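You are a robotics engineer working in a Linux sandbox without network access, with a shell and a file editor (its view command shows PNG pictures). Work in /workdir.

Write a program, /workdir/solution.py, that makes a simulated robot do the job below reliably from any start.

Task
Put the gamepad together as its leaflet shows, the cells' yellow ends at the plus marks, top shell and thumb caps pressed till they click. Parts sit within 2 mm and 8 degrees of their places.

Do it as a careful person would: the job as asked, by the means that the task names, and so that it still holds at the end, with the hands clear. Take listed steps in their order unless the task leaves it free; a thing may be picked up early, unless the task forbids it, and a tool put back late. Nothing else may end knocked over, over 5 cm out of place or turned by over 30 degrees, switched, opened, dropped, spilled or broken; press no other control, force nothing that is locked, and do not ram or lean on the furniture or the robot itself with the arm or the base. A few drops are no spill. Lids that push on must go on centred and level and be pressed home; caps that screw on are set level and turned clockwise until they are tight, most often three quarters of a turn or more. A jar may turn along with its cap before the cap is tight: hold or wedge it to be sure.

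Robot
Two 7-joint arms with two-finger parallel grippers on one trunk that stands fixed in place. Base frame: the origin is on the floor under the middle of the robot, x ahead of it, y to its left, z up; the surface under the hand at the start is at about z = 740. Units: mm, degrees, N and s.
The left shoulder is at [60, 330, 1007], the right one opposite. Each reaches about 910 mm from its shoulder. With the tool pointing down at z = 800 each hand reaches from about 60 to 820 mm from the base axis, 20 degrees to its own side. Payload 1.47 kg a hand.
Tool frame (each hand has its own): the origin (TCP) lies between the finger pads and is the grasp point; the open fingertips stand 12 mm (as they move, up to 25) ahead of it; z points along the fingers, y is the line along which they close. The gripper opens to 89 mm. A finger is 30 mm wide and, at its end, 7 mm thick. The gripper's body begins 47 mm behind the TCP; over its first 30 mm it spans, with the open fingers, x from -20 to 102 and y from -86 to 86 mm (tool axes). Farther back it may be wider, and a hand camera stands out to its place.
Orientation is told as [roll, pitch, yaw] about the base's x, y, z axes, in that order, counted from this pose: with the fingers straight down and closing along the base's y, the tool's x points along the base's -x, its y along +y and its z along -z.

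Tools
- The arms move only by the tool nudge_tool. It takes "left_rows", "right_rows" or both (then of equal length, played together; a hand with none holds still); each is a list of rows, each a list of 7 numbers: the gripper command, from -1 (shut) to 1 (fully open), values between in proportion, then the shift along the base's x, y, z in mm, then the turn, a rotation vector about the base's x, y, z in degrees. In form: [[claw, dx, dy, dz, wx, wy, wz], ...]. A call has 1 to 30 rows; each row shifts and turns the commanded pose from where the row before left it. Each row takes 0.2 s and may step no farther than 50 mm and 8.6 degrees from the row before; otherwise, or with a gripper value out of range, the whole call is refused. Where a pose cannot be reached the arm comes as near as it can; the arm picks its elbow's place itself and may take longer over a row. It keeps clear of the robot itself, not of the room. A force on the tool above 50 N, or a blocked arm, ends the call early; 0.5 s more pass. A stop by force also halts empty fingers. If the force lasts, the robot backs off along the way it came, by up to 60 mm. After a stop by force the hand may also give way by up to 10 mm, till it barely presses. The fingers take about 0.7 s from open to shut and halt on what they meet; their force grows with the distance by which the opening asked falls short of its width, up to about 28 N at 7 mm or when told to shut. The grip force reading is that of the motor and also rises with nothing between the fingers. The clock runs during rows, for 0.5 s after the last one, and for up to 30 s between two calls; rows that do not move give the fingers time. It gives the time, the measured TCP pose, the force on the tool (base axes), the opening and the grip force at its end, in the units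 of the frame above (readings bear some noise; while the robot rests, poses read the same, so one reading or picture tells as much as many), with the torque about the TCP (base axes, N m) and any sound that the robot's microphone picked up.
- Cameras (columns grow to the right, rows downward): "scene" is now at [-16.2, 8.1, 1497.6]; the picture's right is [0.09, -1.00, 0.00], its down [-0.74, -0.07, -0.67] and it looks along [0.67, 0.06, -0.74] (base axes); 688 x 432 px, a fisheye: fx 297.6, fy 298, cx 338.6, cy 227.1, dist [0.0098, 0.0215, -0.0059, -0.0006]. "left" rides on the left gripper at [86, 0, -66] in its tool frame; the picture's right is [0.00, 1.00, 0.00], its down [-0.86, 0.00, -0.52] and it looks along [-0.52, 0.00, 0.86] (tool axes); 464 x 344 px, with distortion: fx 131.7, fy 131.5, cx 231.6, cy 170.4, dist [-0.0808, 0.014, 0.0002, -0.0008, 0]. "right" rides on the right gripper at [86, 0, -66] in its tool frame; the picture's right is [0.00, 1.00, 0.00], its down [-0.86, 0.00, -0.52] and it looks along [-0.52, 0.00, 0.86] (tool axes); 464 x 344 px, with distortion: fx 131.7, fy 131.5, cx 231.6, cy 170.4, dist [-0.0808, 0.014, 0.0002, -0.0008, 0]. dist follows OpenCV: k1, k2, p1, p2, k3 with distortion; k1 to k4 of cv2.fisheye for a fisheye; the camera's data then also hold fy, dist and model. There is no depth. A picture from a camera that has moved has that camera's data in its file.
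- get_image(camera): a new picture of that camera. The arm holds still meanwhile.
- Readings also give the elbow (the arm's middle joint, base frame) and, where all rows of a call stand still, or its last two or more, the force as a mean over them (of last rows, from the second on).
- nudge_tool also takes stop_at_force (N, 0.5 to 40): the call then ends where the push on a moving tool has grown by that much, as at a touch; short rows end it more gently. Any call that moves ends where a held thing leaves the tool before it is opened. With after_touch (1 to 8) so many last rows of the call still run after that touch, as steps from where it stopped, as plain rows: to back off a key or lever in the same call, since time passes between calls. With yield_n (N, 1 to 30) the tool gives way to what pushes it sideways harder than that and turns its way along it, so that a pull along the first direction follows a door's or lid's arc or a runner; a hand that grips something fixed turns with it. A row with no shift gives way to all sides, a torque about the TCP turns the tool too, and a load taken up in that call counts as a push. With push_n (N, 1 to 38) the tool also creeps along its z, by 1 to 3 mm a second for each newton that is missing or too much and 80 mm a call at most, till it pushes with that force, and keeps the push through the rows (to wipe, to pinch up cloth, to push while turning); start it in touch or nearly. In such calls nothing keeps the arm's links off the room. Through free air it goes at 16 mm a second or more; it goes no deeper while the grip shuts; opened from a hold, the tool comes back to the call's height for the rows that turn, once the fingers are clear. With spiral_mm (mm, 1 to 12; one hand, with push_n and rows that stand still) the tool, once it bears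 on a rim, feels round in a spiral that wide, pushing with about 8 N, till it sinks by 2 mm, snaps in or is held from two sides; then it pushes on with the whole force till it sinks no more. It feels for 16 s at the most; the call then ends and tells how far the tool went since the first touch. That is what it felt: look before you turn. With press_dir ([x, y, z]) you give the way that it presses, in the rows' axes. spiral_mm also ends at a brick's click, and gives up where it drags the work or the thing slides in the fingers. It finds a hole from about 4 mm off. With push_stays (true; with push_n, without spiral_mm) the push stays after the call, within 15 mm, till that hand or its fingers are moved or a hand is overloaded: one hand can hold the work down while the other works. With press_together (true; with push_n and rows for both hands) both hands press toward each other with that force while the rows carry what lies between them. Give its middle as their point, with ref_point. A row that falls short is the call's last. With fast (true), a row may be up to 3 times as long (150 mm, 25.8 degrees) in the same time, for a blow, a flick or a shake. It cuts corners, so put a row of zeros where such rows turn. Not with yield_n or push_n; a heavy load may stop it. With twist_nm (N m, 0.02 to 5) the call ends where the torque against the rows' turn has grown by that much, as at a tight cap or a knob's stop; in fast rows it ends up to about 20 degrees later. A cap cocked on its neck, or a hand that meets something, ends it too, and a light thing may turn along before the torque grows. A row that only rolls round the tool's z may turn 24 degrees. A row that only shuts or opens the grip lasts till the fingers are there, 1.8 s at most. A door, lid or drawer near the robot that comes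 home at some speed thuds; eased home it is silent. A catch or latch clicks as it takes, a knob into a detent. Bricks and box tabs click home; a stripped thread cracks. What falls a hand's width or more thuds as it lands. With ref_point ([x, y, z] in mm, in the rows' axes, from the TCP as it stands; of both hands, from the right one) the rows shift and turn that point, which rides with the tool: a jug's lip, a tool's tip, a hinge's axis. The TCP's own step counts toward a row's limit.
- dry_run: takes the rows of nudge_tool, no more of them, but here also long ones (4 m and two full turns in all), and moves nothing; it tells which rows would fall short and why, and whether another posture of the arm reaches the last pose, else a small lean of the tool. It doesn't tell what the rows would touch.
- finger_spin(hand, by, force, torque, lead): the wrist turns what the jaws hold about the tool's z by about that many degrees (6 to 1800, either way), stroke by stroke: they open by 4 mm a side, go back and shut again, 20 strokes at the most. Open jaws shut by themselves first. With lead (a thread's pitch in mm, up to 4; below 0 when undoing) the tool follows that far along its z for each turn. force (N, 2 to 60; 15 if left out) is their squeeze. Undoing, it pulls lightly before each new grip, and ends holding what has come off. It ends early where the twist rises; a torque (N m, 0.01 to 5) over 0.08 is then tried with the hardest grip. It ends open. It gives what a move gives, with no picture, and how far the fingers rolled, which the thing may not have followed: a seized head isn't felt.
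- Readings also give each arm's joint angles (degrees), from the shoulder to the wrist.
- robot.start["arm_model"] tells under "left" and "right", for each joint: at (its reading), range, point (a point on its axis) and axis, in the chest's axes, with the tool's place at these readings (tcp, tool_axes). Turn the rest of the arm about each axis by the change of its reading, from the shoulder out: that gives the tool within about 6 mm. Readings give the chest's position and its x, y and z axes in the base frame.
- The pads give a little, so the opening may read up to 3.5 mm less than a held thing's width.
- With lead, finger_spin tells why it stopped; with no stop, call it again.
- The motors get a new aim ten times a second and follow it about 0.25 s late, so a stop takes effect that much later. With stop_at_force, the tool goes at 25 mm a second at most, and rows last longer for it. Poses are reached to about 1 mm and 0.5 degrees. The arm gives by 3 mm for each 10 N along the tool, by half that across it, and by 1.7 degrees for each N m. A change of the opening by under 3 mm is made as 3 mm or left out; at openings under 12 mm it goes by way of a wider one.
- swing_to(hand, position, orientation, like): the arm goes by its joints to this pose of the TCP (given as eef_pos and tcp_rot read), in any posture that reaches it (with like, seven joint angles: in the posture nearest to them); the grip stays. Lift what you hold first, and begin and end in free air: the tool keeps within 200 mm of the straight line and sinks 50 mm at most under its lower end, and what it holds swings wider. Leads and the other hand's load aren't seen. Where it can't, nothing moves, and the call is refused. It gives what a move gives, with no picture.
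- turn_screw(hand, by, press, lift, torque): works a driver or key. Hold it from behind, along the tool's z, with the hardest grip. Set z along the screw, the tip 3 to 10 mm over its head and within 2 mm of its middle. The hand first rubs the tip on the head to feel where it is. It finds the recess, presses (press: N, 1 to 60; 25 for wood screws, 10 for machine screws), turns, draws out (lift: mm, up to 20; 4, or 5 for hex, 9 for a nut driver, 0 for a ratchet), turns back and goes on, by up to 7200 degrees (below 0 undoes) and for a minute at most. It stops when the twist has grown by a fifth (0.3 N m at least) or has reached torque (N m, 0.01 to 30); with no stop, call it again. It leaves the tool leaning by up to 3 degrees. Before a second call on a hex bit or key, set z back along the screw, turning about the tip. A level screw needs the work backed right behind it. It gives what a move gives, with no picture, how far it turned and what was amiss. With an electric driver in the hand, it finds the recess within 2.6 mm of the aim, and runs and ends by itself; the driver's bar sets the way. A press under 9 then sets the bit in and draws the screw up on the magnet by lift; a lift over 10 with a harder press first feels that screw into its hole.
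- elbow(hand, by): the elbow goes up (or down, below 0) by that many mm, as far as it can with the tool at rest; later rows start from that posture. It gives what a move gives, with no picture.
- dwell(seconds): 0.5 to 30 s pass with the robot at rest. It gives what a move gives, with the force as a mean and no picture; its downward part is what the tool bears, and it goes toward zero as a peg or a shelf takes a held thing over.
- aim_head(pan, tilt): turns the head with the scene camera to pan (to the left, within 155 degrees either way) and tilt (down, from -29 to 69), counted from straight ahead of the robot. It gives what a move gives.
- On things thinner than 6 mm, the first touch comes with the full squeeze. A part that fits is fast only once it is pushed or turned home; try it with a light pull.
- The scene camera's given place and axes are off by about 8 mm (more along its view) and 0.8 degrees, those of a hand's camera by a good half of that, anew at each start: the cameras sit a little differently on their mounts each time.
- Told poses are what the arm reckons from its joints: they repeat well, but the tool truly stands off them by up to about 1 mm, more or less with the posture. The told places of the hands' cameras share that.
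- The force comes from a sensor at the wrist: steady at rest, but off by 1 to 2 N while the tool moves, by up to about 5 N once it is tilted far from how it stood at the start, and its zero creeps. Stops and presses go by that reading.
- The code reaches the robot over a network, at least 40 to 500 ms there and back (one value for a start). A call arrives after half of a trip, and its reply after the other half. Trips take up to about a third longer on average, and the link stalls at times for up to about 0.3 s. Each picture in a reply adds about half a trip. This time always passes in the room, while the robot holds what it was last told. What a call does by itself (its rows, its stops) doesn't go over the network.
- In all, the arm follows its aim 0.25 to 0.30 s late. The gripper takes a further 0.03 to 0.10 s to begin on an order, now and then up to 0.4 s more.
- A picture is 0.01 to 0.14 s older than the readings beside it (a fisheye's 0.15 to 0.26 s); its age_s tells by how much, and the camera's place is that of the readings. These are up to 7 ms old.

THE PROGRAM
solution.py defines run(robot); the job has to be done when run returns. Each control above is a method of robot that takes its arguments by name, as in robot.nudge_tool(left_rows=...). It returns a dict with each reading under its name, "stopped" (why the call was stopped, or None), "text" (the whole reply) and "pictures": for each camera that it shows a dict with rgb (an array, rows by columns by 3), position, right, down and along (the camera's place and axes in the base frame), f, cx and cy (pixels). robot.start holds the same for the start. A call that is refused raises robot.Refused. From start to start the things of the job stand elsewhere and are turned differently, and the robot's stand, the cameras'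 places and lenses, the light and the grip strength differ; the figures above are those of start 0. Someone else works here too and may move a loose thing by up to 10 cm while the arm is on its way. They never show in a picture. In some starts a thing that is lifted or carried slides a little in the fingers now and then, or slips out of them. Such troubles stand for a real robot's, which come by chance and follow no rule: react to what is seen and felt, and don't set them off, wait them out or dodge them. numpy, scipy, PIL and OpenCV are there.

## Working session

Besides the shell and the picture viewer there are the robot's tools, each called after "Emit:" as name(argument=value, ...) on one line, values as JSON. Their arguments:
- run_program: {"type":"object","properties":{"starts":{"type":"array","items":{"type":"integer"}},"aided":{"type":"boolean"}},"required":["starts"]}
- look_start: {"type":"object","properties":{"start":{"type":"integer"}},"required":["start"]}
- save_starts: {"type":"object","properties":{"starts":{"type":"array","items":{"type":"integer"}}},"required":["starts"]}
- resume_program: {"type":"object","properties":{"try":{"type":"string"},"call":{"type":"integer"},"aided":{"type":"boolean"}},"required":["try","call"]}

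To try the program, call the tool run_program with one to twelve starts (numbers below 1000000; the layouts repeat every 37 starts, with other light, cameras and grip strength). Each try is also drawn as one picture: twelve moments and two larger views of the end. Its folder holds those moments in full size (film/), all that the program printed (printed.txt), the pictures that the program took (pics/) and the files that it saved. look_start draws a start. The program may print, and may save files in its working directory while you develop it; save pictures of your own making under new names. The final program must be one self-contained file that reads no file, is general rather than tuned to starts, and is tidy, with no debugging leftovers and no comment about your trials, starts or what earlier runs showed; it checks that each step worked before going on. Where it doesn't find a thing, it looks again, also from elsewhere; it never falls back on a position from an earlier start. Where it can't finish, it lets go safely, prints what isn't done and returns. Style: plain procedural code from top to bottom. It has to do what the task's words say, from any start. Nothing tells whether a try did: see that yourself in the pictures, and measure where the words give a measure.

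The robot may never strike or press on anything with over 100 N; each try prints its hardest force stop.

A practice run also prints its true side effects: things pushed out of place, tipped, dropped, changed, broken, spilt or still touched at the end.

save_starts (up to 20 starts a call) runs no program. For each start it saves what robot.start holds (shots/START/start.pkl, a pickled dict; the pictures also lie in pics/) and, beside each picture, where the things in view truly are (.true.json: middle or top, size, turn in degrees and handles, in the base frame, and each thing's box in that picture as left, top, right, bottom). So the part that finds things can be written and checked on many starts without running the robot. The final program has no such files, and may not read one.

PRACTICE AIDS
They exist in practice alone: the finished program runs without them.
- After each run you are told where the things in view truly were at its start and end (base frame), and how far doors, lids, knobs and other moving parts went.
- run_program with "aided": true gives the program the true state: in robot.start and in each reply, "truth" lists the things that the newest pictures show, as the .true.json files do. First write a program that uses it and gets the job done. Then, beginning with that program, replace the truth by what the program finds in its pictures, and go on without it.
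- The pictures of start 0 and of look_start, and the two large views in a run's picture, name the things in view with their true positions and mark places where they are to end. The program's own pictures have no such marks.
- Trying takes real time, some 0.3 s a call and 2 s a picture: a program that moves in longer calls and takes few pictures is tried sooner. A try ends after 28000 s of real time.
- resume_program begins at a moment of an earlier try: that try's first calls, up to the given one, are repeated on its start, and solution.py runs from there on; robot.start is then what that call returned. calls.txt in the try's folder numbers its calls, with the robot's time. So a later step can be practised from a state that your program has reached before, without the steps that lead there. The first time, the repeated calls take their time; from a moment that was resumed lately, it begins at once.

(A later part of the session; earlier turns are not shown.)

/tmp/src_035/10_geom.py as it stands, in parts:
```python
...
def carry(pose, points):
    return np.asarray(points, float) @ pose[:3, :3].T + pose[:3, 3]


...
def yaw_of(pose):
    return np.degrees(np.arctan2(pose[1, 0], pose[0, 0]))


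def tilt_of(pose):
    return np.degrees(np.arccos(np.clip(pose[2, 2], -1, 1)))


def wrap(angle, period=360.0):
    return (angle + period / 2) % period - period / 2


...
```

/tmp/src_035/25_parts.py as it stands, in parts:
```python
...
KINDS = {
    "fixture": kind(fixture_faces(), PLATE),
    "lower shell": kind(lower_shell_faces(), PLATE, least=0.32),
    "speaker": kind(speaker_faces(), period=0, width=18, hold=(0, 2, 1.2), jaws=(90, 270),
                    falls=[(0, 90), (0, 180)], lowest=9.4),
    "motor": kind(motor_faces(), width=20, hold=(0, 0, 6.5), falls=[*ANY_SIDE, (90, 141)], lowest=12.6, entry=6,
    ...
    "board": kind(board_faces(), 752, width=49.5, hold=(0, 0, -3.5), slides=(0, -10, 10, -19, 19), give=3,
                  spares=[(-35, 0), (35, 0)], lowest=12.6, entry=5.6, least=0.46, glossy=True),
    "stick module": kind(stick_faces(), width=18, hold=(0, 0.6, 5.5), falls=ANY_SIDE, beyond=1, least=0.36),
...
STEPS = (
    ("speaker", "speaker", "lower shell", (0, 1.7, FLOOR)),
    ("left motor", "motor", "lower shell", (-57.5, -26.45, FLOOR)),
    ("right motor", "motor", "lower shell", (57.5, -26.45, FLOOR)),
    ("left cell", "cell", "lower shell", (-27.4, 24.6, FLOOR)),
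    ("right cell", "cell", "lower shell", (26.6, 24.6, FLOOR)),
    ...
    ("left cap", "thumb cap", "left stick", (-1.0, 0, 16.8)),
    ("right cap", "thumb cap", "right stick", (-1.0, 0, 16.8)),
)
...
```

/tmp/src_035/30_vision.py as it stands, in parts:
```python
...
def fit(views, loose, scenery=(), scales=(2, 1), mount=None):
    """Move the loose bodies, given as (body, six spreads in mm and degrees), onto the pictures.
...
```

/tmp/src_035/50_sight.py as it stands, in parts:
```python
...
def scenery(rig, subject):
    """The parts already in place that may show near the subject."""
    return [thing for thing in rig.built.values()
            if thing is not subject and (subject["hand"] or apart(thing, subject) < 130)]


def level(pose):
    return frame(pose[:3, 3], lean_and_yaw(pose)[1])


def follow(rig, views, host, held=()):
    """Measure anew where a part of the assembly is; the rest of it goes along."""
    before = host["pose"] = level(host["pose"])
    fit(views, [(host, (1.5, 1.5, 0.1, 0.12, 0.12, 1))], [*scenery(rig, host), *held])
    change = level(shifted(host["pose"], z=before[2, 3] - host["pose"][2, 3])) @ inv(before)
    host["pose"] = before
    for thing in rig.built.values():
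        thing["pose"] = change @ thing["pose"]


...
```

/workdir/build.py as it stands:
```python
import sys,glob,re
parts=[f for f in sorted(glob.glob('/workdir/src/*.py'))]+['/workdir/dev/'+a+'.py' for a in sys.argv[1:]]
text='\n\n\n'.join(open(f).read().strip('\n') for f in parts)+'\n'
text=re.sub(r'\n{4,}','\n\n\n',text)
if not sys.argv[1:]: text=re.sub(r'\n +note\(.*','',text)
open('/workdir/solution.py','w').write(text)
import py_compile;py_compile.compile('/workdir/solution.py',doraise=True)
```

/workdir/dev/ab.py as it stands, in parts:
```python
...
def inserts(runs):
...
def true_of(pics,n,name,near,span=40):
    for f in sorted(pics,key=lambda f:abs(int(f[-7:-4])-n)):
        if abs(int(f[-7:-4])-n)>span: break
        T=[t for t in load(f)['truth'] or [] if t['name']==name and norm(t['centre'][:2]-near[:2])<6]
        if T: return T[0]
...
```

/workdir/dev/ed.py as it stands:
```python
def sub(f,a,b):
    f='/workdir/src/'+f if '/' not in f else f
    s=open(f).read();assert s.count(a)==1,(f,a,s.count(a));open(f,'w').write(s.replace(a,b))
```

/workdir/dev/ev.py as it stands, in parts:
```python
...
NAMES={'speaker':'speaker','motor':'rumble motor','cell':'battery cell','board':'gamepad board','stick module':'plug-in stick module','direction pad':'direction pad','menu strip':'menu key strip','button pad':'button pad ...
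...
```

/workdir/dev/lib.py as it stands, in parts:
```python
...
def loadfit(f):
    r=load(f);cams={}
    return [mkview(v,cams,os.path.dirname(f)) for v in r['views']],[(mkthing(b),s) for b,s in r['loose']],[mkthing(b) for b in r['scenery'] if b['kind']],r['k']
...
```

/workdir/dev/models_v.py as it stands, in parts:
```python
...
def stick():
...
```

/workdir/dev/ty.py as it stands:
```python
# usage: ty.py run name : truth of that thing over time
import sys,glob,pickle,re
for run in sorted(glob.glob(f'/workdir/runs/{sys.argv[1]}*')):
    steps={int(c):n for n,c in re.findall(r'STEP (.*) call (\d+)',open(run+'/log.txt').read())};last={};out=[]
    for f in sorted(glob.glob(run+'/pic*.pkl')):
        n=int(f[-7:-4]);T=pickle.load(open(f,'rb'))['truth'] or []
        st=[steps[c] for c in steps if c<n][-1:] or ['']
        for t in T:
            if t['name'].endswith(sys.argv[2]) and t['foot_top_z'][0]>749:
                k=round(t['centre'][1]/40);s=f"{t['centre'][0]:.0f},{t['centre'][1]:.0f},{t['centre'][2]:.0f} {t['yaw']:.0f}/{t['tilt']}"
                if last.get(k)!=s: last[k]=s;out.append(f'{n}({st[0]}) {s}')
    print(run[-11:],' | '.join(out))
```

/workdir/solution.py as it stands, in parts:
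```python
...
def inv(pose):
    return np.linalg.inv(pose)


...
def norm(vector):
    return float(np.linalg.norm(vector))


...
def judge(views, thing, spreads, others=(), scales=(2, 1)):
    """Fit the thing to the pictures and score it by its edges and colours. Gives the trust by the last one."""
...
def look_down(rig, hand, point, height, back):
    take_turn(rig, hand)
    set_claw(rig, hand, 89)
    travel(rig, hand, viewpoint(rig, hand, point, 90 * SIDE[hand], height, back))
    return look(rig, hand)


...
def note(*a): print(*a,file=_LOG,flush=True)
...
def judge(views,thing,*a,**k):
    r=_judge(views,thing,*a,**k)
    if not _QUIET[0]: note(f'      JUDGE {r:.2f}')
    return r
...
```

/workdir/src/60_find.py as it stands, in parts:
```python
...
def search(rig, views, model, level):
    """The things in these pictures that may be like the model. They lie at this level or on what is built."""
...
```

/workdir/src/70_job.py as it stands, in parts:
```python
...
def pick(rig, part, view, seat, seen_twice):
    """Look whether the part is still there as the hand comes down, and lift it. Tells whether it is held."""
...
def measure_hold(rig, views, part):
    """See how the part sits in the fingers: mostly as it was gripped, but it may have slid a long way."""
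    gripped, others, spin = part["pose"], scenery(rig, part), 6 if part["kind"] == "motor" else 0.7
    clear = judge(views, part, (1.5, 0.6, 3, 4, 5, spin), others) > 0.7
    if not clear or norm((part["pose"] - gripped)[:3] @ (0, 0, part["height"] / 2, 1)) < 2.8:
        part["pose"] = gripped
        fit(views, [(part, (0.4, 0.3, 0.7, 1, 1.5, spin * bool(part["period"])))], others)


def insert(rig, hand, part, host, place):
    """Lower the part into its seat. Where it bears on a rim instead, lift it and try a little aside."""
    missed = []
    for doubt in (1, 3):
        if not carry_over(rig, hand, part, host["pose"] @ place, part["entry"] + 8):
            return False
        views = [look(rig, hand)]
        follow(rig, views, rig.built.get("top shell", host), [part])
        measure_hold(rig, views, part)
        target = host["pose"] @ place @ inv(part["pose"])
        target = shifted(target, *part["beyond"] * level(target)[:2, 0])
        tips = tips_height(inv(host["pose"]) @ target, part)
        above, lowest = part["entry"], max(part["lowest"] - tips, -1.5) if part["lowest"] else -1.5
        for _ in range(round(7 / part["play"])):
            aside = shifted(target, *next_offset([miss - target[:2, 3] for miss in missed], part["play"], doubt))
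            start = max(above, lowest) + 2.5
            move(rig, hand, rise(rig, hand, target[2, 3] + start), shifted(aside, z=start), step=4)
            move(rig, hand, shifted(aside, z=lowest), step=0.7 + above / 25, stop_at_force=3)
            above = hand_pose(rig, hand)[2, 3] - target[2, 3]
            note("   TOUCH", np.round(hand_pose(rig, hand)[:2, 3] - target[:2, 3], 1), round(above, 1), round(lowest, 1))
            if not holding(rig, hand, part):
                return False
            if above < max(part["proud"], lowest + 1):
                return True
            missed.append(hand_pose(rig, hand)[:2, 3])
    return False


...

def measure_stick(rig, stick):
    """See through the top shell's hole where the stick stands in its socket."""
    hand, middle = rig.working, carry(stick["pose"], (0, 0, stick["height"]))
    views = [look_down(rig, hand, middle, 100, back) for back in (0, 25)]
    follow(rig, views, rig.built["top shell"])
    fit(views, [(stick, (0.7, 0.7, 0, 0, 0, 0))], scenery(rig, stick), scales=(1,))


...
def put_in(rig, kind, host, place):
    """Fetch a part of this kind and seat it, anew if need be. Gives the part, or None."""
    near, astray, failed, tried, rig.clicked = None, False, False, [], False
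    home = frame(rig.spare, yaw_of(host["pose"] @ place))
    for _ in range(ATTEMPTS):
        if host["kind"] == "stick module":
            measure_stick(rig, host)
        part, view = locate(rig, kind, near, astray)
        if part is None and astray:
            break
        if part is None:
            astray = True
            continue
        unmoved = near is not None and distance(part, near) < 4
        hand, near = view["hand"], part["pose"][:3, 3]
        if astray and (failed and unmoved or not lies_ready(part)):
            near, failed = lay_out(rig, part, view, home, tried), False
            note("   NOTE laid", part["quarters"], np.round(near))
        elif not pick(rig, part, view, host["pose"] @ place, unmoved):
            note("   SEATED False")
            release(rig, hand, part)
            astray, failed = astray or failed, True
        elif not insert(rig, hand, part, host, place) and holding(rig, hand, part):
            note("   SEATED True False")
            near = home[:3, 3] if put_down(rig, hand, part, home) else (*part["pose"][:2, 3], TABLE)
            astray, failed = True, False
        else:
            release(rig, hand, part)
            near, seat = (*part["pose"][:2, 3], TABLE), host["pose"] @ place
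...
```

```bash
cd /workdir/dev; export OMP_NUM_THREADS=1 OPENBLAS_NUM_THREADS=1; cat > th2.py <<'E'
# held parts and hosts: estimates against truth before and after the fits (hand's axes)
from ab import *
R={}
for run,name,f,pics in inserts(sys.argv[2:]):
    _,kd,hn,place=[s for s in STEPS if s[0]==name][0]
    if kd not in sys.argv[1].split(',') and sys.argv[1]!='all': continue
    try: V,L,S,k=loadfit(f)
    except Exception as e: continue
    host=L[0][0];part=[s for s in S if s['hand']][0];v=V[0]
    rig=SimpleNamespace(built={i:s for i,s in enumerate([host]+[s for s in S if not s['hand']])})
    tp=true_of(pics,v['n'],NAMES[kd],(v['tool']@part['pose'])[:3,3],0);th=true_of(pics,v['n'],NAMES[host['kind']],host['pose'][:3,3],0)
    def err():
        pp=v['tool']@part['pose'];X=level(v['tool'])[:3,:3].T
        a=np.r_[(X@(tp['centre']-carry(pp,(0,0,part['height']/2)))),wrap(tp['yaw']-yaw_of(pp),part['period'] or 1e-3),tilt_of(pp)-tp['tilt']] if tp else np.full(5,np.nan)
        b=np.r_[(X@(th['centre']-host['pose'][:3,3]))[:2],wrap(th['yaw']-yaw_of(host['pose']))] if th else np.full(3,np.nan)
        return np.r_[a,b]
    a=err();follow(rig,V,host,[part]);measure_hold(rig,V,part);b=err()
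    R.setdefault(kd,[]).append([a,b])
import warnings;warnings.simplefilter('ignore')
np.set_printoptions(precision=1,suppress=True,linewidth=200)
for kd,r in R.items():
    r=np.array(r);print(kd,np.isfinite(r[:,0,0]).sum(),np.isfinite(r[:,0,5]).sum())
    for i in (0,1):
        m=np.nanmedian(r[:,i],0);s=np.nanpercentile(abs(r[:,i]-m),75,axis=0);x=np.nanmax(abs(r[:,i]),0)
        print('  ',('pre ','post')[i],'part',m[:5],s[:5],x[:5],'host',m[5:],s[5:],x[5:])
E
time python3 th2.py all 026 027 029 03 2>&1 | cut -c1-190
```

```text
speaker 22 22
   pre  part [-0.3  0.1  0.6  0.  -0.9] [0.6 0.5 0.4 0.  1.9] [1.3 1.1 1.4 0.  8. ] host [ 0.6  0.3 -0.1] [0.3 0.4 0.2] [0.9 1.1 0.3]
   post part [-0.4  0.  -0.2  0.   0. ] [0.6 0.5 0.3 0.  2.4] [1.6 1.1 1.4 0.  7.3] host [ 0.2  0.2 -0.2] [0.4 0.4 0.2] [0.8 0.9 0.4]
motor 44 44
   pre  part [-0.2 -0.1 -0.1  0.7  0.1] [0.7 0.5 0.4 2.9 0.1] [1.2 0.9 4.6 8.6 1. ] host [-0.2  0.2 -0.1] [0.5 0.7 0.2] [1.4 1.1 0.7]
   post part [-0.2 -0.1 -0.1  0.3  0.7] [0.6 0.6 0.6 2.  0.4] [1.2 1.  0.9 5.7 4.1] host [-0.5  0.3 -0. ] [0.6 0.6 0.2] [1.9 1.4 0.5]
cell 42 42
   pre  part [-0.7  0.1  0.1 -0.1 -1.8] [0.7 0.6 0.5 0.4 1.9] [ 1.6  1.1  1.   0.9 32.9] host [-0.4 -0.   0. ] [0.8 0.6 0.3] [2.  1.2 0.5]
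   post part [-0.6  0.1  0.2 -0.2 -1.5] [0.7 0.5 0.5 0.4 2.1] [ 1.5  1.2  1.2  0.9 31.8] host [-0.3  0.   0.1] [0.6 0.6 0.3] [1.3 1.  0.8]
board 23 23
   pre  part [-0.3 -0.   0.4  0.2  0.1] [1.  0.5 0.4 0.3 0.2] [2.1 1.  1.4 0.8 3.9] host [-0.1  0.1  0.2] [0.5 0.6 0.4] [0.8 1.4 0.9]
   post part [-0.1 -0.1 -0.4 -0.   1.6] [0.6 0.7 0.4 0.3 0.7] [1.7 1.  1.3 0.5 2.4] host [-0.2 -0.2 -0. ] [0.5 0.5 0.3] [0.7 1.  0.5]
stick module 38 38
   pre  part [-0.3  0.1  0.6 -0.2  0.1] [0.7 0.6 0.4 0.4 0.7] [ 2.2  1.9  5.1  1.5 12.8] host [ 0.6 -0.3 -0.2] [0.7 1.  0.4] [2.7 1.9 1. ]
   post part [-0.2 -0.   0.5 -0.1  0.6] [0.6 0.6 0.6 0.4 0.9] [1.9 1.4 1.3 1.4 9.4] host [ 0.8 -0.3 -0.3] [0.6 0.5 0.4] [1.8 1.3 1. ]
direction pad 19 19
   pre  part [-0.3  0.1  0.4  0.1  0.1] [0.6 0.5 0.5 0.5 0.1] [1.2 1.2 3.2 0.7 1. ] host [ 0.8 -0.5 -0.4] [0.6 0.7 0.4] [1.8 1.5 1. ]
   post part [-0.3 -0.1  0.3  0.2  0.7] [0.7 0.6 0.5 0.6 0.5] [1.3 1.2 1.7 0.9 1.4] host [ 1.5 -0.3 -0.1] [0.7 0.6 0.3] [2.2 1.  0.8]
menu strip 18 18
   pre  part [-0.3  0.1  1.   0.1  0. ] [0.8 0.6 0.5 0.3 0.8] [1.4 0.8 2.  1.  1. ] host [ 1.4 -0.3 -0.1] [0.7 0.6 0.2] [2.1 1.  0.8]
   post part [-0.4  0.1  1.3  0.1  0.2] [0.7 0.6 0.8 0.3 0.7] [1.2 0.9 2.6 1.3 0.8] host [ 1.  -0.7 -0.5] [0.5 0.5 0.3] [1.8 1.7 1.2]
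button pad 18 18
   pre  part [-0.4  0.   0.4 -0.2 -0.3] [0.5 0.5 0.4 0.5 0.5] [1.2 1.2 1.2 1.1 0.9] host [ 1.2  0.1 -0.5] [0.5 0.7 0.4] [2.  1.6 1.2]
   post part [-0.3  0.   0.3 -0.   0.2] [0.4 0.5 0.5 0.4 0.8] [1.1 1.1 1.1 1.2 1.3] host [ 0.8 -0.4 -0.3] [0.6 0.7 0.3] [2.  1.3 0.9]
top shell 23 23
   pre  part [-0.3  0.3  0.1  0.   0.1] [0.9 0.6 0.5 0.5 0.1] [1.9 1.6 1.  0.7 0.8] host [-0.1  0.1 -0.2] [0.7 0.7 0.4] [1.5 1.4 0.9]
   post part [-1.  -0.1  0.8 -0.1  1.7] [0.8 0.7 0.9 0.4 0.9] [2.5 1.4 1.9 0.7 3.3] host [-0.2 -0.3 -0.1] [0.6 0.8 0.4] [1.  1.2 1.4]
thumb cap 36 36
   pre  part [-0.2  0.2  0.8 -0.   0. ] [0.8 0.4 0.7 0.  0.9] [1.8 0.7 2.7 0.  4. ] host [-0.1 -0.  -0. ] [0.7 0.7 0.4] [1.2 0.9 0.8]
   post part [-0.5  0.2  0.3  0.   0.3] [0.8 0.4 0.9 0.  0.8] [2.  0.9 1.4 0.  3.1] host [ 0.2 -0.3 -0.3] [0.6 0.5 0.5] [1.4 1.  0.9]
real	2m2.956s
user	2m2.598s
sys	0m0.198s
```

```bash
cd /workdir/dev; export OMP_NUM_THREADS=1 OPENBLAS_NUM_THREADS=1; sed -n 1,219p ../src/30_vision.py | sed -n '/^def fit/,$p'; cat ev.py | head -40
```

```text
def fit(views, loose, scenery=(), scales=(2, 1), mount=None):
    """Move the loose bodies, given as (body, six spreads in mm and degrees), onto the pictures.

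    With mount (six spreads), the camera's place on the hand is fitted too.
    Gives the agreement in each view, from 0 to 1.
    """
    bodies = [body for body, _ in loose] + list(scenery)
    spreads = [(number, spread) for number, (_, spread) in enumerate(loose)] + [(None, mount or ())]
    motions = [(number, axis) for number, spread in spreads for axis in np.flatnonzero(spread)]
    prior = np.diag([1 / value ** 2 for _, spread in spreads for value in spread if value])
    travelled, parts = np.zeros(len(motions)), []
    for scale in scales:
        for _ in range(8):
            parts = [compare(view, bodies + view["fingers"], len(loose), motions, scale) for view in views]
            normal, force, _ = (sum(values) for values in zip(*parts))
            step = np.linalg.solve(normal + prior, force - prior @ travelled)
            travelled += step
            for number, _ in spreads:
                change = np.zeros(6)
                for value, (owner, axis) in zip(step, motions):
                    change[axis] += value * (owner == number)
                change = frame(change[:3], turn=change[3:])
                if number is None:
                    views[0]["camera"]["mount"] = views[0]["camera"]["mount"] @ change
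                else:
                    body = bodies[number]
                    body["pose"] = body["pose"] @ body["pivot"] @ change @ inv(body["pivot"])
            if np.abs(step).max() < 0.06 * scale ** 2:
                break
    return [agreement for *_, agreement in parts]


# usage: ev.py kind runs... : every stored view with that kind in a fit, scored against truth
from lib import *
import lib
NAMES={'speaker':'speaker','motor':'rumble motor','cell':'battery cell','board':'gamepad board','stick module':'plug-in stick module','direction pad':'direction pad','menu strip':'menu key strip','button pad':'button pad','top shell':'top shell','thumb cap':'red thumb cap'}
def cases(kd,runs):
    for run in [r for a in runs for r in sorted(glob.glob(f'/workdir/runs/{a}*'))]:
        lib._C.clear();done=set()
        for f in sorted(glob.glob(run+'/fit*.pkl')):
            r=load(f);b,sp=r['loose'][0]
            if b['kind']!=kd or not isinstance(r['views'][0]['pic'],int): continue
            key=tuple(v['pic'] for v in r['views'])
            if key in done: continue
            done.add(key)
            V,L,S,k=loadfit(f);th=L[0][0];v=V[-1]
            pose=v['tool']@th['pose'] if b['hand'] else th['pose']
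            T=[t for t in v['truth'] or [] if t['name']==NAMES[kd]]
            if not T: continue
            t=min(T,key=lambda t:norm(t['centre'][:2]-pose[:2,3]))
            if norm(t['centre'][:2]-pose[:2,3])>6: continue
            if b['hand']: what='held'
            elif t['tilt']>2: continue
            elif t['foot_top_z'][0]>KINDS[kd]['level']+2: what='seat'
            elif len(V)==2: what='pick'
            else: continue
            if what!='held': th['pivot']=frame((0,0,th['height']/2))
            yield what,f,V,th,S,t
def err(v,th,t):
    pose=v['tool']@th['pose'] if th['hand'] else th['pose']
    e=inv(level(v['tool']))[:3,:3]@(carry(pose,(0,0,th['height']/2))-t['centre'])
    return [*e,wrap(yaw_of(pose)-t['yaw'],th['period'] or 1e-3)]
if __name__=='__main__':
    kd=sys.argv[1];R={};rng=np.random.default_rng(0)
    for what,f,V,th,S,t in cases(kd,sys.argv[2:]):
        p0=frame((*t['centre'][:2],t['foot_top_z'][0]),t['yaw'])@frame((*rng.normal(0,.7,2),0),rng.normal(0,3))
        if what=='pick':
            for nm,views in (('nadir',V[:1]),('hover',V[1:]),('both',V)):
                th['pose']=p0.copy();j=judge(views,th,(3,3,0,0,0,8),S);R.setdefault(nm,[]).append(err(views[-1],th,t)+[j,likeness(views[-1],th,S)])
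        elif what=='seat':
            th['pose']=p0.copy();j=judge(V[-1:],th,(2,2,0,0,0,5),S);R.setdefault(what,[]).append(err(V[-1],th,t)+[j,likeness(V[-1],th,S)])
        else:
```

```bash
cd /workdir/dev; export OMP_NUM_THREADS=1 OPENBLAS_NUM_THREADS=1; cat > th3.py <<'E'
from ab import *
R={}
PR={'now':(0.4,0.3,0.7,1,1.5,0.7),'notilt':(0.4,0.3,0.7,0,0,0.7),'flat':(0.4,0.3,0,0,0,0.7),'tight':(0.1,0.1,0.1,0.05,0.05,0.1),'none':None}
for run,name,f,pics in inserts(sys.argv[2:]):
    _,kd,hn,place=[s for s in STEPS if s[0]==name][0]
    if kd not in sys.argv[1].split(',') and sys.argv[1]!='all': continue
    try: V,L,S,k=loadfit(f)
    except Exception as e: continue
    host=L[0][0];part=[s for s in S if s['hand']][0];v=V[0]
    rig=SimpleNamespace(built={i:s for i,s in enumerate([host]+[s for s in S if not s['hand']])})
    tp=true_of(pics,v['n'],NAMES[kd],(v['tool']@part['pose'])[:3,3],0);th=true_of(pics,v['n'],NAMES[host['kind']],host['pose'][:3,3],0)
    if not tp or not th: continue
    def err():
        pp=v['tool']@part['pose'];X=level(v['tool'])[:3,:3].T
        a=np.r_[(X@(tp['centre']-carry(pp,(0,0,part['height']/2)))),wrap(tp['yaw']-yaw_of(pp),part['period'] or 1e-3),tilt_of(pp)-tp['tilt']]
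        b=np.r_[(X@(th['centre']-host['pose'][:3,3]))[:2],wrap(th['yaw']-yaw_of(host['pose']))]
        return np.r_[a,a[[0,1,3]]-b]
    g=part['pose'].copy()
    R.setdefault((kd,'nofollow'),[]).append(err())
    follow(rig,V,host,[part])
    for nm,pr in PR.items():
        part['pose']=g.copy()
        if pr: fit(V,[(part,pr)],scenery(rig,part))
        R.setdefault((kd,nm),[]).append(err())
np.set_printoptions(precision=2,suppress=True,linewidth=200)
for kd,r in R.items():
    r=np.array(r);m=r.mean(0);s=r.std(0)
    print(f'{kd[0]:10s}{kd[1]:9s}',len(r),'part',m[:5],s[:5],'aim',m[5:],s[5:])
E
time python3 th3.py "board,top shell,thumb cap" 026 027 029 03 2>&1 | cut -c1-190
```

```text
board     nofollow  23 part [-0.26  0.02  0.34  0.22 -0.22] [0.81 0.46 0.42 0.31 0.95] aim [-0.16 -0.2   0.07] [0.81 0.46 0.48]
board     now       23 part [-0.17  0.03 -0.46  0.04  1.46] [0.62 0.51 0.4  0.27 0.72] aim [-0.    0.17  0.08] [0.59 0.46 0.35]
board     notilt    23 part [-0.01  0.12 -0.17  0.21 -0.22] [0.62 0.51 0.49 0.33 0.96] aim [0.16 0.26 0.24] [0.57 0.45 0.38]
board     flat      23 part [-0.2   0.12  0.34  0.15 -0.22] [0.63 0.52 0.42 0.31 0.96] aim [-0.03  0.26  0.18] [0.6  0.46 0.36]
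board     tight     23 part [-0.17  0.11  0.18  0.16 -0.21] [0.65 0.49 0.4  0.3  0.96] aim [-0.    0.25  0.19] [0.61 0.44 0.36]
board     none      23 part [-0.26  0.02  0.34  0.22 -0.22] [0.81 0.46 0.42 0.31 0.95] aim [-0.1   0.16  0.25] [0.77 0.44 0.38]
top shell nofollow  23 part [-0.19  0.27  0.09  0.06  0.12] [0.8  0.54 0.42 0.36 0.21] aim [-0.01  0.13  0.36] [0.91 0.66 0.53]
top shell now       23 part [-1.04  0.06  0.71  0.03  1.68] [0.73 0.58 0.73 0.36 0.7 ] aim [-0.79  0.19  0.14] [0.6  0.76 0.52]
top shell notilt    23 part [-0.6   0.02  1.63  0.08  0.12] [0.57 0.57 0.96 0.46 0.21] aim [-0.35  0.15  0.19] [0.5  0.78 0.53]
top shell flat      23 part [-0.13  0.11  0.09  0.22  0.13] [0.58 0.63 0.42 0.49 0.21] aim [0.12 0.24 0.33] [0.52 0.82 0.52]
top shell tight     23 part [-0.26  0.15  0.44  0.15  0.14] [0.55 0.53 0.54 0.39 0.22] aim [-0.01  0.28  0.26] [0.47 0.72 0.5 ]
top shell none      23 part [-0.19  0.27  0.09  0.06  0.12] [0.8  0.54 0.42 0.36 0.21] aim [0.07 0.4  0.17] [0.75 0.74 0.52]
thumb cap nofollow  36 part [-0.27  0.13  0.82  0.   -0.57] [0.65 0.37 0.68 0.   1.15] aim [-0.17  0.15  0.1 ] [0.6  0.45 0.34]
thumb cap now       36 part [-0.45  0.05  0.22 -0.   -0.09] [0.65 0.37 0.69 0.   1.06] aim [-0.57  0.26  0.28] [0.53 0.4  0.35]
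thumb cap notilt    36 part [-0.43  0.04  0.21 -0.   -0.57] [0.65 0.37 0.69 0.   1.15] aim [-0.55  0.26  0.28] [0.54 0.4  0.35]
thumb cap flat      36 part [-0.8   0.05  0.82  0.   -0.57] [0.69 0.38 0.68 0.   1.15] aim [-0.92  0.26  0.28] [0.7  0.39 0.35]
thumb cap tight     36 part [-0.32  0.12  0.76  0.   -0.57] [0.65 0.36 0.7  0.   1.15] aim [-0.43  0.33  0.28] [0.53 0.38 0.35]
thumb cap none      36 part [-0.27  0.13  0.82  0.   -0.57] [0.65 0.37 0.68 0.   1.15] aim [-0.38  0.34  0.28] [0.51 0.38 0.35]
real	1m5.706s
user	1m4.561s
sys	0m0.145s
```

```bash
cd /workdir; awk '/^STEP board/{f=1} /^STEP left stick/{f=0} f' runs/035_start32/log.txt | grep -v "SEARCH\|RIVALS\|TRUE\|stop_at" | cut -c1-190 | head -50; cd dev; python3 ty.py 035_start32 "gamepad board" | head -20; cd ..; for r in runs/03[0-5]_*; do awk '/^STEP board/{f=1} /^STEP left stick/{f=0} f' $r/log.txt | grep "TOUCH\|PROBE" | awk '{printf "%s ", ($1=="PROBE"? "P"$2 : $(NF-1)"/"$NF)}'; echo $r; done | cut -c1-200
```

```text
STEP board call 158 t 287.6 real 407
   fit031 [0.68 0.72] board [703.8 170.5 752.0 | 0.0 0.0 -100.9] d[0.1, -0.1, 0.0, 0.0, 0.0, -0.1]
      JUDGE 1.57
  c165 [703.6 170.6 771.3 | 0.1 0.1 79.2] F[-0.4, -0.5, -0.1] w49.2  
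   fit032 [0.78] lower shell [530.4 -69.6 748.0 | 0.1 -0.0 -89.7] d[-0.1, -0.2, -0.0, 0.0, 0.1, 0.2]
   fit033 [0.74] board held [-0.3 -0.1 -19.5 | -0.5 -1.1 -179.8] d[-0.2, -0.1, -0.2, -0.5, -1.2, 0.3]
      JUDGE 1.60
   fit034 [0.74] board held [-0.4 -0.1 -19.4 | -0.6 -1.0 -179.8] d[-0.2, -0.1, -0.1, -0.5, -1.1, 0.2]
   TOUCH [ 0.2 -0.8] 3.6 2.2
   TOUCH [-0.7 -0.1] 3.3 2.2
   TOUCH [0.4 0.4] 3.3 2.2
   TOUCH [-0.3  0.8] 3.4 2.2
   TOUCH [ 0.9 -0.3] 3.6 2.2
   TOUCH [-1.  -1.4] 3.4 2.2
   TOUCH [-0.5  0.5] 3.7 2.2
   TOUCH [0.1 0.7] 3.7 2.2
   TOUCH [1.5 1. ] 5.9 2.2
   fit035 [0.65] lower shell [530.4 -68.2 748.0 | 0.1 -0.0 -90.4] d[-1.4, -0.0, -0.0, 0.0, 0.1, -0.7]
   fit036 [0.74] board held [-0.3 -0.2 -19.4 | -0.5 -1.1 -179.9] d[0.0, -0.1, 0.0, 0.1, -0.1, -0.0]
      JUDGE 1.61
   fit037 [0.74] board held [-0.3 -0.2 -19.4 | -0.4 -1.1 -179.9] d[0.0, -0.1, 0.0, 0.2, -0.1, -0.1]
   TOUCH [0.1 1.5] 7.9 2.1
   TOUCH [-0.8 -0.2] 6.2 2.1
   TOUCH [-1.8  1.9] 8.2 2.1
   TOUCH [0.9 0.6] 7.9 2.1
   TOUCH [-1.  -0.4] 6.2 2.1
   TOUCH [-1.3  2. ] 7.9 2.1
   TOUCH [-2.6  0.6] 8.0 2.1
   TOUCH [1.5 1.5] 8.0 2.1
   TOUCH [-0.9 -1.2] 3.4 2.1
   SEATED True False
  c209 [380.8 -68.5 763.6 | -1.0 0.5 90.2] F[-0.4, -0.4, -0.1] w54.0  
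   fit038 [0.77 0.82] board [380.6 -69.4 739.8 | -0.5 2.1 -90.0] d[-0.1, 0.1, -20.0, -2.1, -0.5, -0.0]
      JUDGE 1.78
   fit039 [0.77 0.82] board [380.6 -69.4 739.8 | -0.5 2.2 -90.0] d[-0.1, 0.1, -0.2, -2.2, -0.5, -0.0]
      JUDGE 1.78
   CONFIRM f38 ok q0 381 -69 743 -90/2 1.7 1.7
   fit040 [0.76 0.8 ] board [380.8 -69.4 740.0 | 0.0 0.0 -90.0] d[-0.0, 0.1, 0.0, 0.0, 0.0, 0.1]
      JUDGE 1.74
  c220 [381.4 -69.3 762.9 | 0.0 0.0 -90.0] F[0.1, -1.0, 2.9] w48.8  
   fit041 [0.73] lower shell [530.5 -70.3 748.0 | -0.1 0.0 -89.5] d[2.0, 0.2, -0.0, -0.0, -0.1, 0.8]
   fit042 [0.76] board held [0.1 0.2 -21.9 | -1.3 -0.9 0.1] d[0.0, 0.3, 1.1, -1.3, -0.9, 0.0]
      JUDGE 1.65
   fit043 [0.76] board held [0.2 0.2 -21.9 | -1.0 -1.0 0.0] d[0.0, 0.3, 1.1, -1.0, -1.0, -0.0]
   TOUCH [-0.2  0. ] 2.5 -0.0
   TOUCH [ 0.4 -0.5] 2.8 -0.0
   TOUCH [0.8 1.2] 2.2 -0.0
  c230 [546.3 -69.4 786.3 | 0.6 -1.0 -89.6] F[0.1, -0.3, 0.0] w53.2  
   fit044 [0.76] board [546.5 -69.5 762.3 | 0.0 0.0 -89.5] d[-0.7, 0.4, 0.0, 0.0, 0.0, 0.1]
      JUDGE 1.65
035_start32 6() 703,170,755 -101/0 | 168(board) 546,-71,778 -90/2 | 188(board) 546,-69,779 -90/2 | 223(board) 545,-69,779 -90/0 | 233(board) 546,-70,766 -89/0 | 256(left stick) 545,-70,766 -90/0 | 281(right stick) 546,-71,766 -90/0 | 319(menu strip) 545,-71,766 -90/0 | 357(top shell) 546,-71,766 -90/0 | 376(top shell) 545,-70,766 -90/0 | 386(top shell) 547,-70,766 -90/0 | 404(top shell) 546,-70,766 -90/0 | 438(right cap) 547,-69,766 -90/0
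1.5/-0.4 P-0.2 2.7/-1.5 P1.9 P0.5 runs/030_start15
runs/030_start16
1.5/-0.9 P0.1 1.6/-1.5 P1.8 P0.5 runs/030_start18
1.5/-0.8 P-0.0 3.3/-1.5 P1.9 P0.4 runs/031_start16
1.8/-0.9 P-0.1 2.0/-1.5 P1.6 P0.6 runs/031_start19
runs/031_start20
3.3/3.1 P0.2 runs/032_start22
4.0/3.1 P0.0 runs/032_start23
3.1/3.6 P-0.2 runs/032_start24
3.8/3.4 P0.3 runs/032_start26
4.0/3.4 P0.2 runs/032_start27
3.0/3.3 P-0.0 runs/032_start28
runs/033_start22
runs/034_start22
3.7/3.3 P0.5 runs/035_start23
3.1/3.8 P0.4 runs/035_start28
3.2/2.6 P0.4 runs/035_start29
3.6/3.3 P0.5 runs/035_start31
3.6/2.2 3.3/2.2 3.3/2.2 3.4/2.2 3.6/2.2 3.4/2.2 3.7/2.2 3.7/2.2 5.9/2.2 7.9/2.1 6.2/2.1 8.2/2.1 7.9/2.1 6.2/2.1 7.9/2.1 8.0/2.1 8.0/2.1 3.4/2.1 2.5/-0.0 2.8/-0.0 2.2/-0.0 P0.3 runs/035_start32
4.2/3.9 P0.4 runs/035_start33
```

```bash
cd /workdir; cat > dev/cs.py <<'E'
# cap hops: first landing, number of hops, successful offset
import glob,sys,re
for run in [r for a in sys.argv[1:] for r in sorted(glob.glob(f'/workdir/runs/{a}*'))]:
    try: txt=open(run+'/log.txt').read()
    except: continue
    for b in txt.split('STEP ')[1:]:
        nm=b.split(' call')[0]
        if 'cap' not in nm: continue
        L=b.split('\n');out=[];h=''
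        for i,l in enumerate(L):
            if 'TOUCH' in l:
                v=[float(x) for x in re.findall(r'-?\d+\.?\d*',l)]
                out.append(f'({v[0]:.1f},{v[1]:.1f}){v[2]:.1f}');c=L[i-1]
                m=re.search(r'\| \S+ \S+ (\S+)\]',c);h=('L' if 'left hand' in c else 'R' if 'right hand' in c else '?')+(m.group(1) if m else '')
            if ' held ' in l and ' held ' not in L[i-1] and 'JUDGE' not in L[i-1]: out.append('|')
        print(run[14:],nm[0],h,len([o for o in out if o!='|']),' '.join(out)[-215:])
E
python3 dev/cs.py 029 03
```

```text
029_start12 l R-89.4 2 | (0.1,0.2)6.0 (0.1,-0.3)0.6
029_start12 r R-89.8 3 | (0.6,0.0)6.7 (-0.2,0.4)6.8 (0.1,-0.4)1.2
029_start8 l R-88.8 1 | (-0.2,-0.4)0.1
029_start8 r R-89.1 3 | (0.1,-0.1)6.9 (-0.2,0.7)7.0 (-0.9,-0.7)1.2
032_start22 l R-89.0 4 | (0.3,0.1)6.0 (-0.6,0.1)5.8 (0.7,-0.8)5.8 (-0.5,-0.2)0.2
032_start22 r R-89.5 14 | (0.5,0.4)6.2 (-0.3,-0.6)6.3 (-0.1,-0.3)6.3 (-0.2,1.3)6.2 (-0.2,0.3)6.5 (0.7,-0.3)6.4 (-1.4,-0.1)6.4 (-0.7,0.1)6.4 (0.7,0.7)6.5 (-0.4,-0.9)6.4 (-0.1,0.6)6.4 (0.1,-0.4)6.5 (-0.4,0.2)6.4 (0.1,-0.5)0.7
032_start24 l R-89.4 2 | (1.0,-0.4)6.2 (-0.2,0.1)0.8
032_start24 r R-89.4 15 | (0.1,0.1)6.3 (0.0,-0.4)6.4 (-0.8,-0.1)6.5 (-0.1,0.8)6.4 (0.5,0.0)6.6 (-0.7,0.0)6.6 (-0.4,-0.6)6.5 (0.7,-0.9)6.7 (0.0,0.5)6.5 (0.9,0.9)6.4 (-0.4,0.4)6.4 (1.2,0.2)6.7 (-0.5,-1.4)6.5 (0.2,-0.4)6.4 (0.2,-1.6)0.6
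032_start26 l R-89.3 3 | (1.0,0.3)5.7 (-0.5,-0.0)5.6 (0.3,0.2)0.0
032_start26 r R-89.3 18 )6.4 (-0.5,0.1)6.5 (-0.1,-0.1)6.6 (0.4,-0.7)6.6 (0.8,0.5)6.6 (0.1,1.5)6.5 (-1.0,0.5)6.6 (0.5,0.4)6.5 (-0.4,0.8)6.6 (-0.8,0.2)6.5 (-1.2,-0.6)6.5 (0.7,0.7)6.7 (0.9,-0.1)6.5 (-1.0,-0.9)6.6 | (1.2,-0.6)6.6 (0.3,-1.4)1.3
032_start27 l R-89.8 2 | (0.4,0.6)5.8 (0.1,-0.1)0.1
032_start27 r R-89.5 4 | (0.6,0.3)6.6 (-0.5,0.0)6.6 (0.1,0.1)6.6 (0.8,-0.8)0.8
032_start28 l R-90.1 1 | (0.6,0.7)0.2
032_start28 r R-90.3 8 | (0.2,0.4)6.0 (-0.1,-0.7)6.1 (-0.5,0.0)6.2 (0.7,-0.3)5.9 (-0.2,0.1)6.3 (-0.2,1.0)6.2 (0.5,0.1)6.1 (-0.1,-1.0)0.4
035_start23 l R-90.4 2 | (0.2,0.6)6.2 (-0.1,-0.6)0.7
035_start23 r R-90.8 4 | (0.7,0.2)6.9 (-0.2,0.2)6.6 (-0.1,-0.2)7.1 (0.5,-0.6)1.4
035_start28 l R-89.7 27 (0.9,-0.4)6.7 (-0.2,1.0)6.8 (-0.5,-0.2)6.5 (-0.3,-1.2)6.5 | (0.4,-1.3)6.5 (-0.9,-0.2)6.6 (0.8,-0.6)6.4 (0.9,0.3)6.6 (-0.4,-1.5)6.4 (-1.6,-0.5)6.5 (1.6,-0.2)6.4 (-1.3,-1.1)6.6 (0.2,-0.6)6.5 (-1.0,0.0)6.5 (1.2,1.0)1.0
035_start28 r R-89.7 2 | (0.9,0.3)6.6 (-0.4,-0.4)0.8
035_start29 l R-90.1 1 | (-0.1,0.4)-0.0
035_start29 r R-89.7 16 0.1)6.8 (-0.4,-0.1)6.8 (0.4,-0.5)6.6 (-0.6,0.8)6.7 (0.3,0.4)6.8 (-0.6,-0.7)6.7 (0.2,0.3)6.7 (0.3,-0.9)6.6 (-1.2,0.1)6.8 (0.3,1.1)6.8 (0.6,-0.7)6.6 (-0.1,0.4)6.9 (1.0,0.2)7.0 (-0.1,-0.8)6.7 (-0.7,0.6)6.6 (0.6,0.5)1.1
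035_start31 l R-89.3 2 | (0.7,0.9)6.0 (0.2,0.1)0.5
035_start31 r R-89.9 28 )6.6 (0.8,-0.1)6.6 (-0.0,0.9)6.3 (-0.9,-0.1)6.4 | (1.2,0.7)6.5 (1.3,-0.5)6.4 (0.7,-0.7)6.3 (0.6,0.8)6.5 (0.4,1.8)6.6 (-0.9,1.8)6.7 (1.5,-0.3)6.4 (0.6,-1.9)6.5 (-1.1,-0.7)6.4 (-1.3,1.3)6.6 (-0.5,-1.4)6.5 (0.5,0.1)0.7
035_start32 l R-89.9 1 | (0.0,-0.0)0.8
035_start32 r R-90.1 2 | (-0.3,0.3)6.6 (0.2,-0.5)1.1
035_start33 l R90.2 2 | (0.3,-0.9)7.1 (-0.4,-0.0)1.5
035_start33 r R90.0 4 | (1.1,0.3)6.8 (-0.3,-0.4)6.9 (-0.0,0.5)6.6 (-0.2,-0.1)1.5
```

```bash
cd /workdir; grep -l spiral runs/*/log.txt | head; for f in $(grep -l spiral runs/*/log.txt | head -4); do echo $f; grep "PROBE\|TARGET" $f | cut -c1-330 | head -16; done
```

```text
runs/014_start21/log.txt
runs/014_start21/log.txt
TARGET [635.4 12.9 812.8 | 0.3 -0.1 -89.3] [634.6 11.8 828.4 | -0.0 -0.1 -90.2] [([635.0, 49.0, 776.0], -90.0, 0), ([636.0, 11.0, 776.0], -89.0, 0), ([772.0, -147.0, 751.0], -93.0, 0), ([635.0, 12.0, 804.0], -90.0, 0)]
PROBE [0.1 0.5 6.8] [-1.5 -3.1  1.2] 4.6 
TARGET [634.5 12.3 812.8 | 0.7 -0.1 -89.4] [635.6 12.9 827.1 | 0.2 -0.3 -89.5] [([634.0, 48.0, 776.0], -90.0, 0), ([634.0, 10.0, 776.0], -90.0, 0), ([772.0, -147.0, 751.0], -93.0, 0), ([636.0, 13.0, 803.0], -89.0, 0)]
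PROBE [-0.   1.3  6.9] [-1.   2.2  1.2] 11.7 
TARGET [634.4 12.9 812.7 | 1.3 -0.3 -89.5] [634.1 12.2 827.8 | 0.7 -0.2 -89.2] [([634.0, 51.0, 776.0], -90.0, 0), ([634.0, 13.0, 776.0], -90.0, 0), ([772.0, -147.0, 751.0], -93.0, 0), ([634.0, 13.0, 803.0], -89.0, 0)]
PROBE [2.2 1.7 6.9] [5.7 3.  6.8] 17.3 
TARGET [634.6 13.1 812.7 | 1.1 -0.2 -89.6] [634.8 12.8 828.6 | 1.5 -0.4 -89.7] [([635.0, 50.0, 776.0], -90.0, 0), ([635.0, 12.0, 776.0], -90.0, 0), ([772.0, -147.0, 751.0], -93.0, 0), ([635.0, 14.0, 804.0], -90.0, 1)]
PROBE [ 0.7 -1.5  1.1] [-1.1  0.8  0.9] 17.0 
TARGET [635.7 49.8 812.7 | 1.5 -0.4 -91.4] [634.4 50.5 828.0 | 1.3 -0.2 -89.7] [([634.0, 51.0, 776.0], -90.0, 0), ([633.0, 12.0, 779.0], -90.0, 14), ([772.0, -147.0, 751.0], -93.0, 0), ([634.0, 51.0, 804.0], -90.0, 1)]
PROBE [-0.1 -0.   6.7] [-4.9 -2.2  1.6] 14.9 
TARGET [633.5 48.1 812.6 | 2.0 -0.4 -88.5] [635.5 50.0 827.6 | 1.5 -0.5 -91.2] [([634.0, 48.0, 776.0], -90.0, 0), ([634.0, 10.0, 776.0], -90.0, 0), ([772.0, -147.0, 751.0], -93.0, 0), ([636.0, 51.0, 803.0], -91.0, 1)]
PROBE [-0.6  1.3  6.7] [-0.7  1.5  1.1] 7.9 
TARGET [635.2 49.7 812.7 | 2.4 -0.5 -89.4] [633.8 48.0 827.6 | 2.0 -0.4 -88.6] [([634.0, 49.0, 776.0], -90.0, 0), ([634.0, 49.0, 803.0], -89.0, 0)]
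PROBE [2.2 0.9 6.8] [5.7 2.2 6.5] 17.2 
TARGET [635.2 49.6 812.5 | 3.0 -0.5 -89.4] [635.7 49.9 827.9 | 2.4 -0.7 -89.2] [([636.0, 49.0, 776.0], -90.0, 0), ([635.0, 12.0, 776.0], -90.0, 0), ([636.0, 51.0, 804.0], -89.0, 1)]
PROBE [-0.1 -1.6  6.7] [-2.5  0.5  1.1] 9.0 
```

```bash
cd /workdir; cat > /tmp/e1.py <<'E'
exec(open('dev/ed.py').read())
sub('70_job.py','''    gripped, others, spin = part["pose"], scenery(rig, part), 6 if part["kind"] == "motor" else 0.7
    clear = judge(views, part, (1.5, 0.6, 3, 4, 5, spin), others) > 0.7
    if not clear or norm((part["pose"] - gripped)[:3] @ (0, 0, part["height"] / 2, 1)) < 2.8:
        part["pose"] = gripped
        fit(views, [(part, (0.4, 0.3, 0.7, 1, 1.5, spin * bool(part["period"])))], others)
''','''    gripped, others, spin = part["pose"], scenery(rig, part), 6 if part["kind"] == "motor" else 0.7
    clear = judge(views, part, (1.5, 0.6, 3, 4, 5, spin), others) > 0.7
    shift = norm((part["pose"] - gripped)[:3] @ (0, 0, part["height"] / 2, 1))
    if not clear or shift < 2.8 and tilt_of(inv(gripped) @ part["pose"]) * part["radius"] < 380:
        part["pose"], sag = gripped, (0, 0, 0) if part["large"] else (0.7, 1, 1.5)
        fit(views, [(part, (0.4, 0.3, *sag, spin * bool(part["period"])))], others)
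''')
sub('70_job.py','''        follow(rig, views, rig.built.get("top shell", host), [part])
''','''        follow(rig, views, rig.built.get("top shell", host), [part], part["kind"] == "top shell")
''')
sub('50_sight.py','''def follow(rig, views, host, held=()):
    """Measure anew where a part of the assembly is; the rest of it goes along."""
    before = host["pose"] = level(host["pose"])
    fit(views, [(host, (1.5, 1.5, 0.1, 0.12, 0.12, 1))], [*scenery(rig, host), *held])
''','''def follow(rig, views, host, held=(), hidden=False):
    """Measure anew where a part of the assembly is, only lengthwise if it is mostly hidden. The rest goes along."""
    before = host["pose"] = level(host["pose"])
    spread = (1.5, 0, 0, 0, 0, 0) if hidden else (1.5, 1.5, 0.1, 0.12, 0.12, 1)
    fit(views, [(host, spread)], [*scenery(rig, host), *held])
''')
sub('70_job.py','''def measure_stick(rig, stick):
    """See through the top shell's hole where the stick stands in its socket."""
    hand, middle = rig.working, carry(stick["pose"], (0, 0, stick["height"]))
    views = [look_down(rig, hand, middle, 100, back) for back in (0, 25)]
    follow(rig, views, rig.built["top shell"])
    fit(views, [(stick, (0.7, 0.7, 0, 0, 0, 0))], scenery(rig, stick), scales=(1,))
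''','''def measure_seat(rig, hand, kind, host):
    """Look first at a seat that the held part will hide: the lower shell's rim, or a stick in its hole."""
    middle = carry(host["pose"], (0, 0, host["height"]))
    if kind == "top shell":
        follow(rig, [look_down(rig, hand, middle, 125, 15)], host)
    if kind == "thumb cap":
        views = [look_down(rig, hand, middle, 100, back) for back in (0, 25)]
        follow(rig, views, rig.built["top shell"])
        fit(views, [(host, (0.7, 0.7, 0, 0, 0, 0))], scenery(rig, host), scales=(1,))
''')
sub('70_job.py','''        if host["kind"] == "stick module":
            measure_stick(rig, host)
        part, view = locate''','''        part, view = locate''')
sub('70_job.py','''            note("   NOTE laid", part["quarters"], np.round(near))
        elif not pick(''','''            note("   NOTE laid", part["quarters"], np.round(near))
            continue
        measure_seat(rig, hand, kind, host)
        if not pick(''')
sub('25_parts.py','lowest=12.6, entry=5.6, least=0.46, glossy=True','lowest=12.6, entry=5.6, proud=4.4, least=0.46, glossy=True')
sub('25_parts.py','"right stick", (-1.0, 0, 16.8)','"right stick", (-0.3, 0, 16.8)')
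E
python3 /tmp/e1.py; python3 build.py hooks; python3 -c "
import solution as s
print({k:(round(v['radius']),round(v['height'],1)) for k,v in s.KINDS.items()})"; rm -f log.txt; cat dev/sm.py | head -40
```

```text
{'fixture': (105, np.float64(8.2)), 'lower shell': (82, np.float64(20.3)), 'speaker': (9, np.float64(9.4)), 'motor': (10, np.float64(20.2)), 'cell': (22, np.float64(10.2)), 'board': (69, np.float64(6.0)), 'stick module': (16, np.float64(22.7)), 'direction pad': (18, np.float64(20.2)), 'menu strip': (16, np.float64(18.6)), 'button pad': (19, np.float64(20.4)), 'top shell': (82, np.float64(21.9)), 'thumb cap': (9, np.float64(14.6))}
# usage: sm.py runprefix  - one line per step that was not plain
import sys,glob,re
for run in [r for a in sys.argv[1:] for r in sorted(glob.glob(f'/workdir/runs/{a}*'))]:
    t=open(run+'/log.txt').read();print('==',run.split('/')[-1],open(run+'/printed.txt').read().strip()[-150:],re.findall(r' t ([\d.]+) real (\d+)',t)[-1:])
    plain=[]
    for blk in t.split('STEP ')[1:]:
        L=blk.split('\n');name,call=re.match(r'(.*) call (\d+)',L[0]).groups();o=[];ns=0
        for l in L[1:]:
            l=l.strip()
            if l.startswith('TOUCH'): o.append('t'+l.split()[-2])
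            elif l.startswith('PROBE'): o.append('p'+l.split()[1])
            elif l.startswith(('FAILED','NOTE')): o.append(re.sub(r'\s+',' ',l))
            elif l.startswith('SEARCH') and l.split('[')[1].count(',')==0:
                ns+=1
                if ns>1: o.append('s'+l.split()[-1])
            elif l.startswith('SEATED False'): o.append('NOLIFT')
            elif l.startswith('SEATED True False'): o.append('NOSEAT')
            elif 'left the tool' in l: o.append('DROP'+l.split(' F[')[0].split('|')[0])
            elif 'heard' in l: o.append(l.split('heard:')[1].split()[0].upper())
            elif 'stopped' in l and 'touch' not in l: o.append('STOP('+l.split('hand):')[-1][:50]+')')
        if len(o)==2 and o[0][0]=='t' and o[1][0]=='p': plain.append(f'{o[0][1:]}/{o[1][1:]}')
        else: print(f' {name} c{call}:',' '.join(o)[:500])
    print(' plain',*plain)
```

```bash
cd /workdir; cat > /tmp/e2.py <<'E'
exec(open('dev/ed.py').read())
sub('70_job.py','''    if not clear or shift < 2.8 and tilt_of(inv(gripped) @ part["pose"]) * part["radius"] < 380:
''','''    swing = np.radians(tilt_of(inv(gripped) @ part["pose"])) * part["radius"]
    if not clear or shift < 2.8 and swing < 6.5:
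''')
E
python3 /tmp/e2.py; python3 build.py hooks; python3 -m py_compile solution.py
```

```text
(no output)
```

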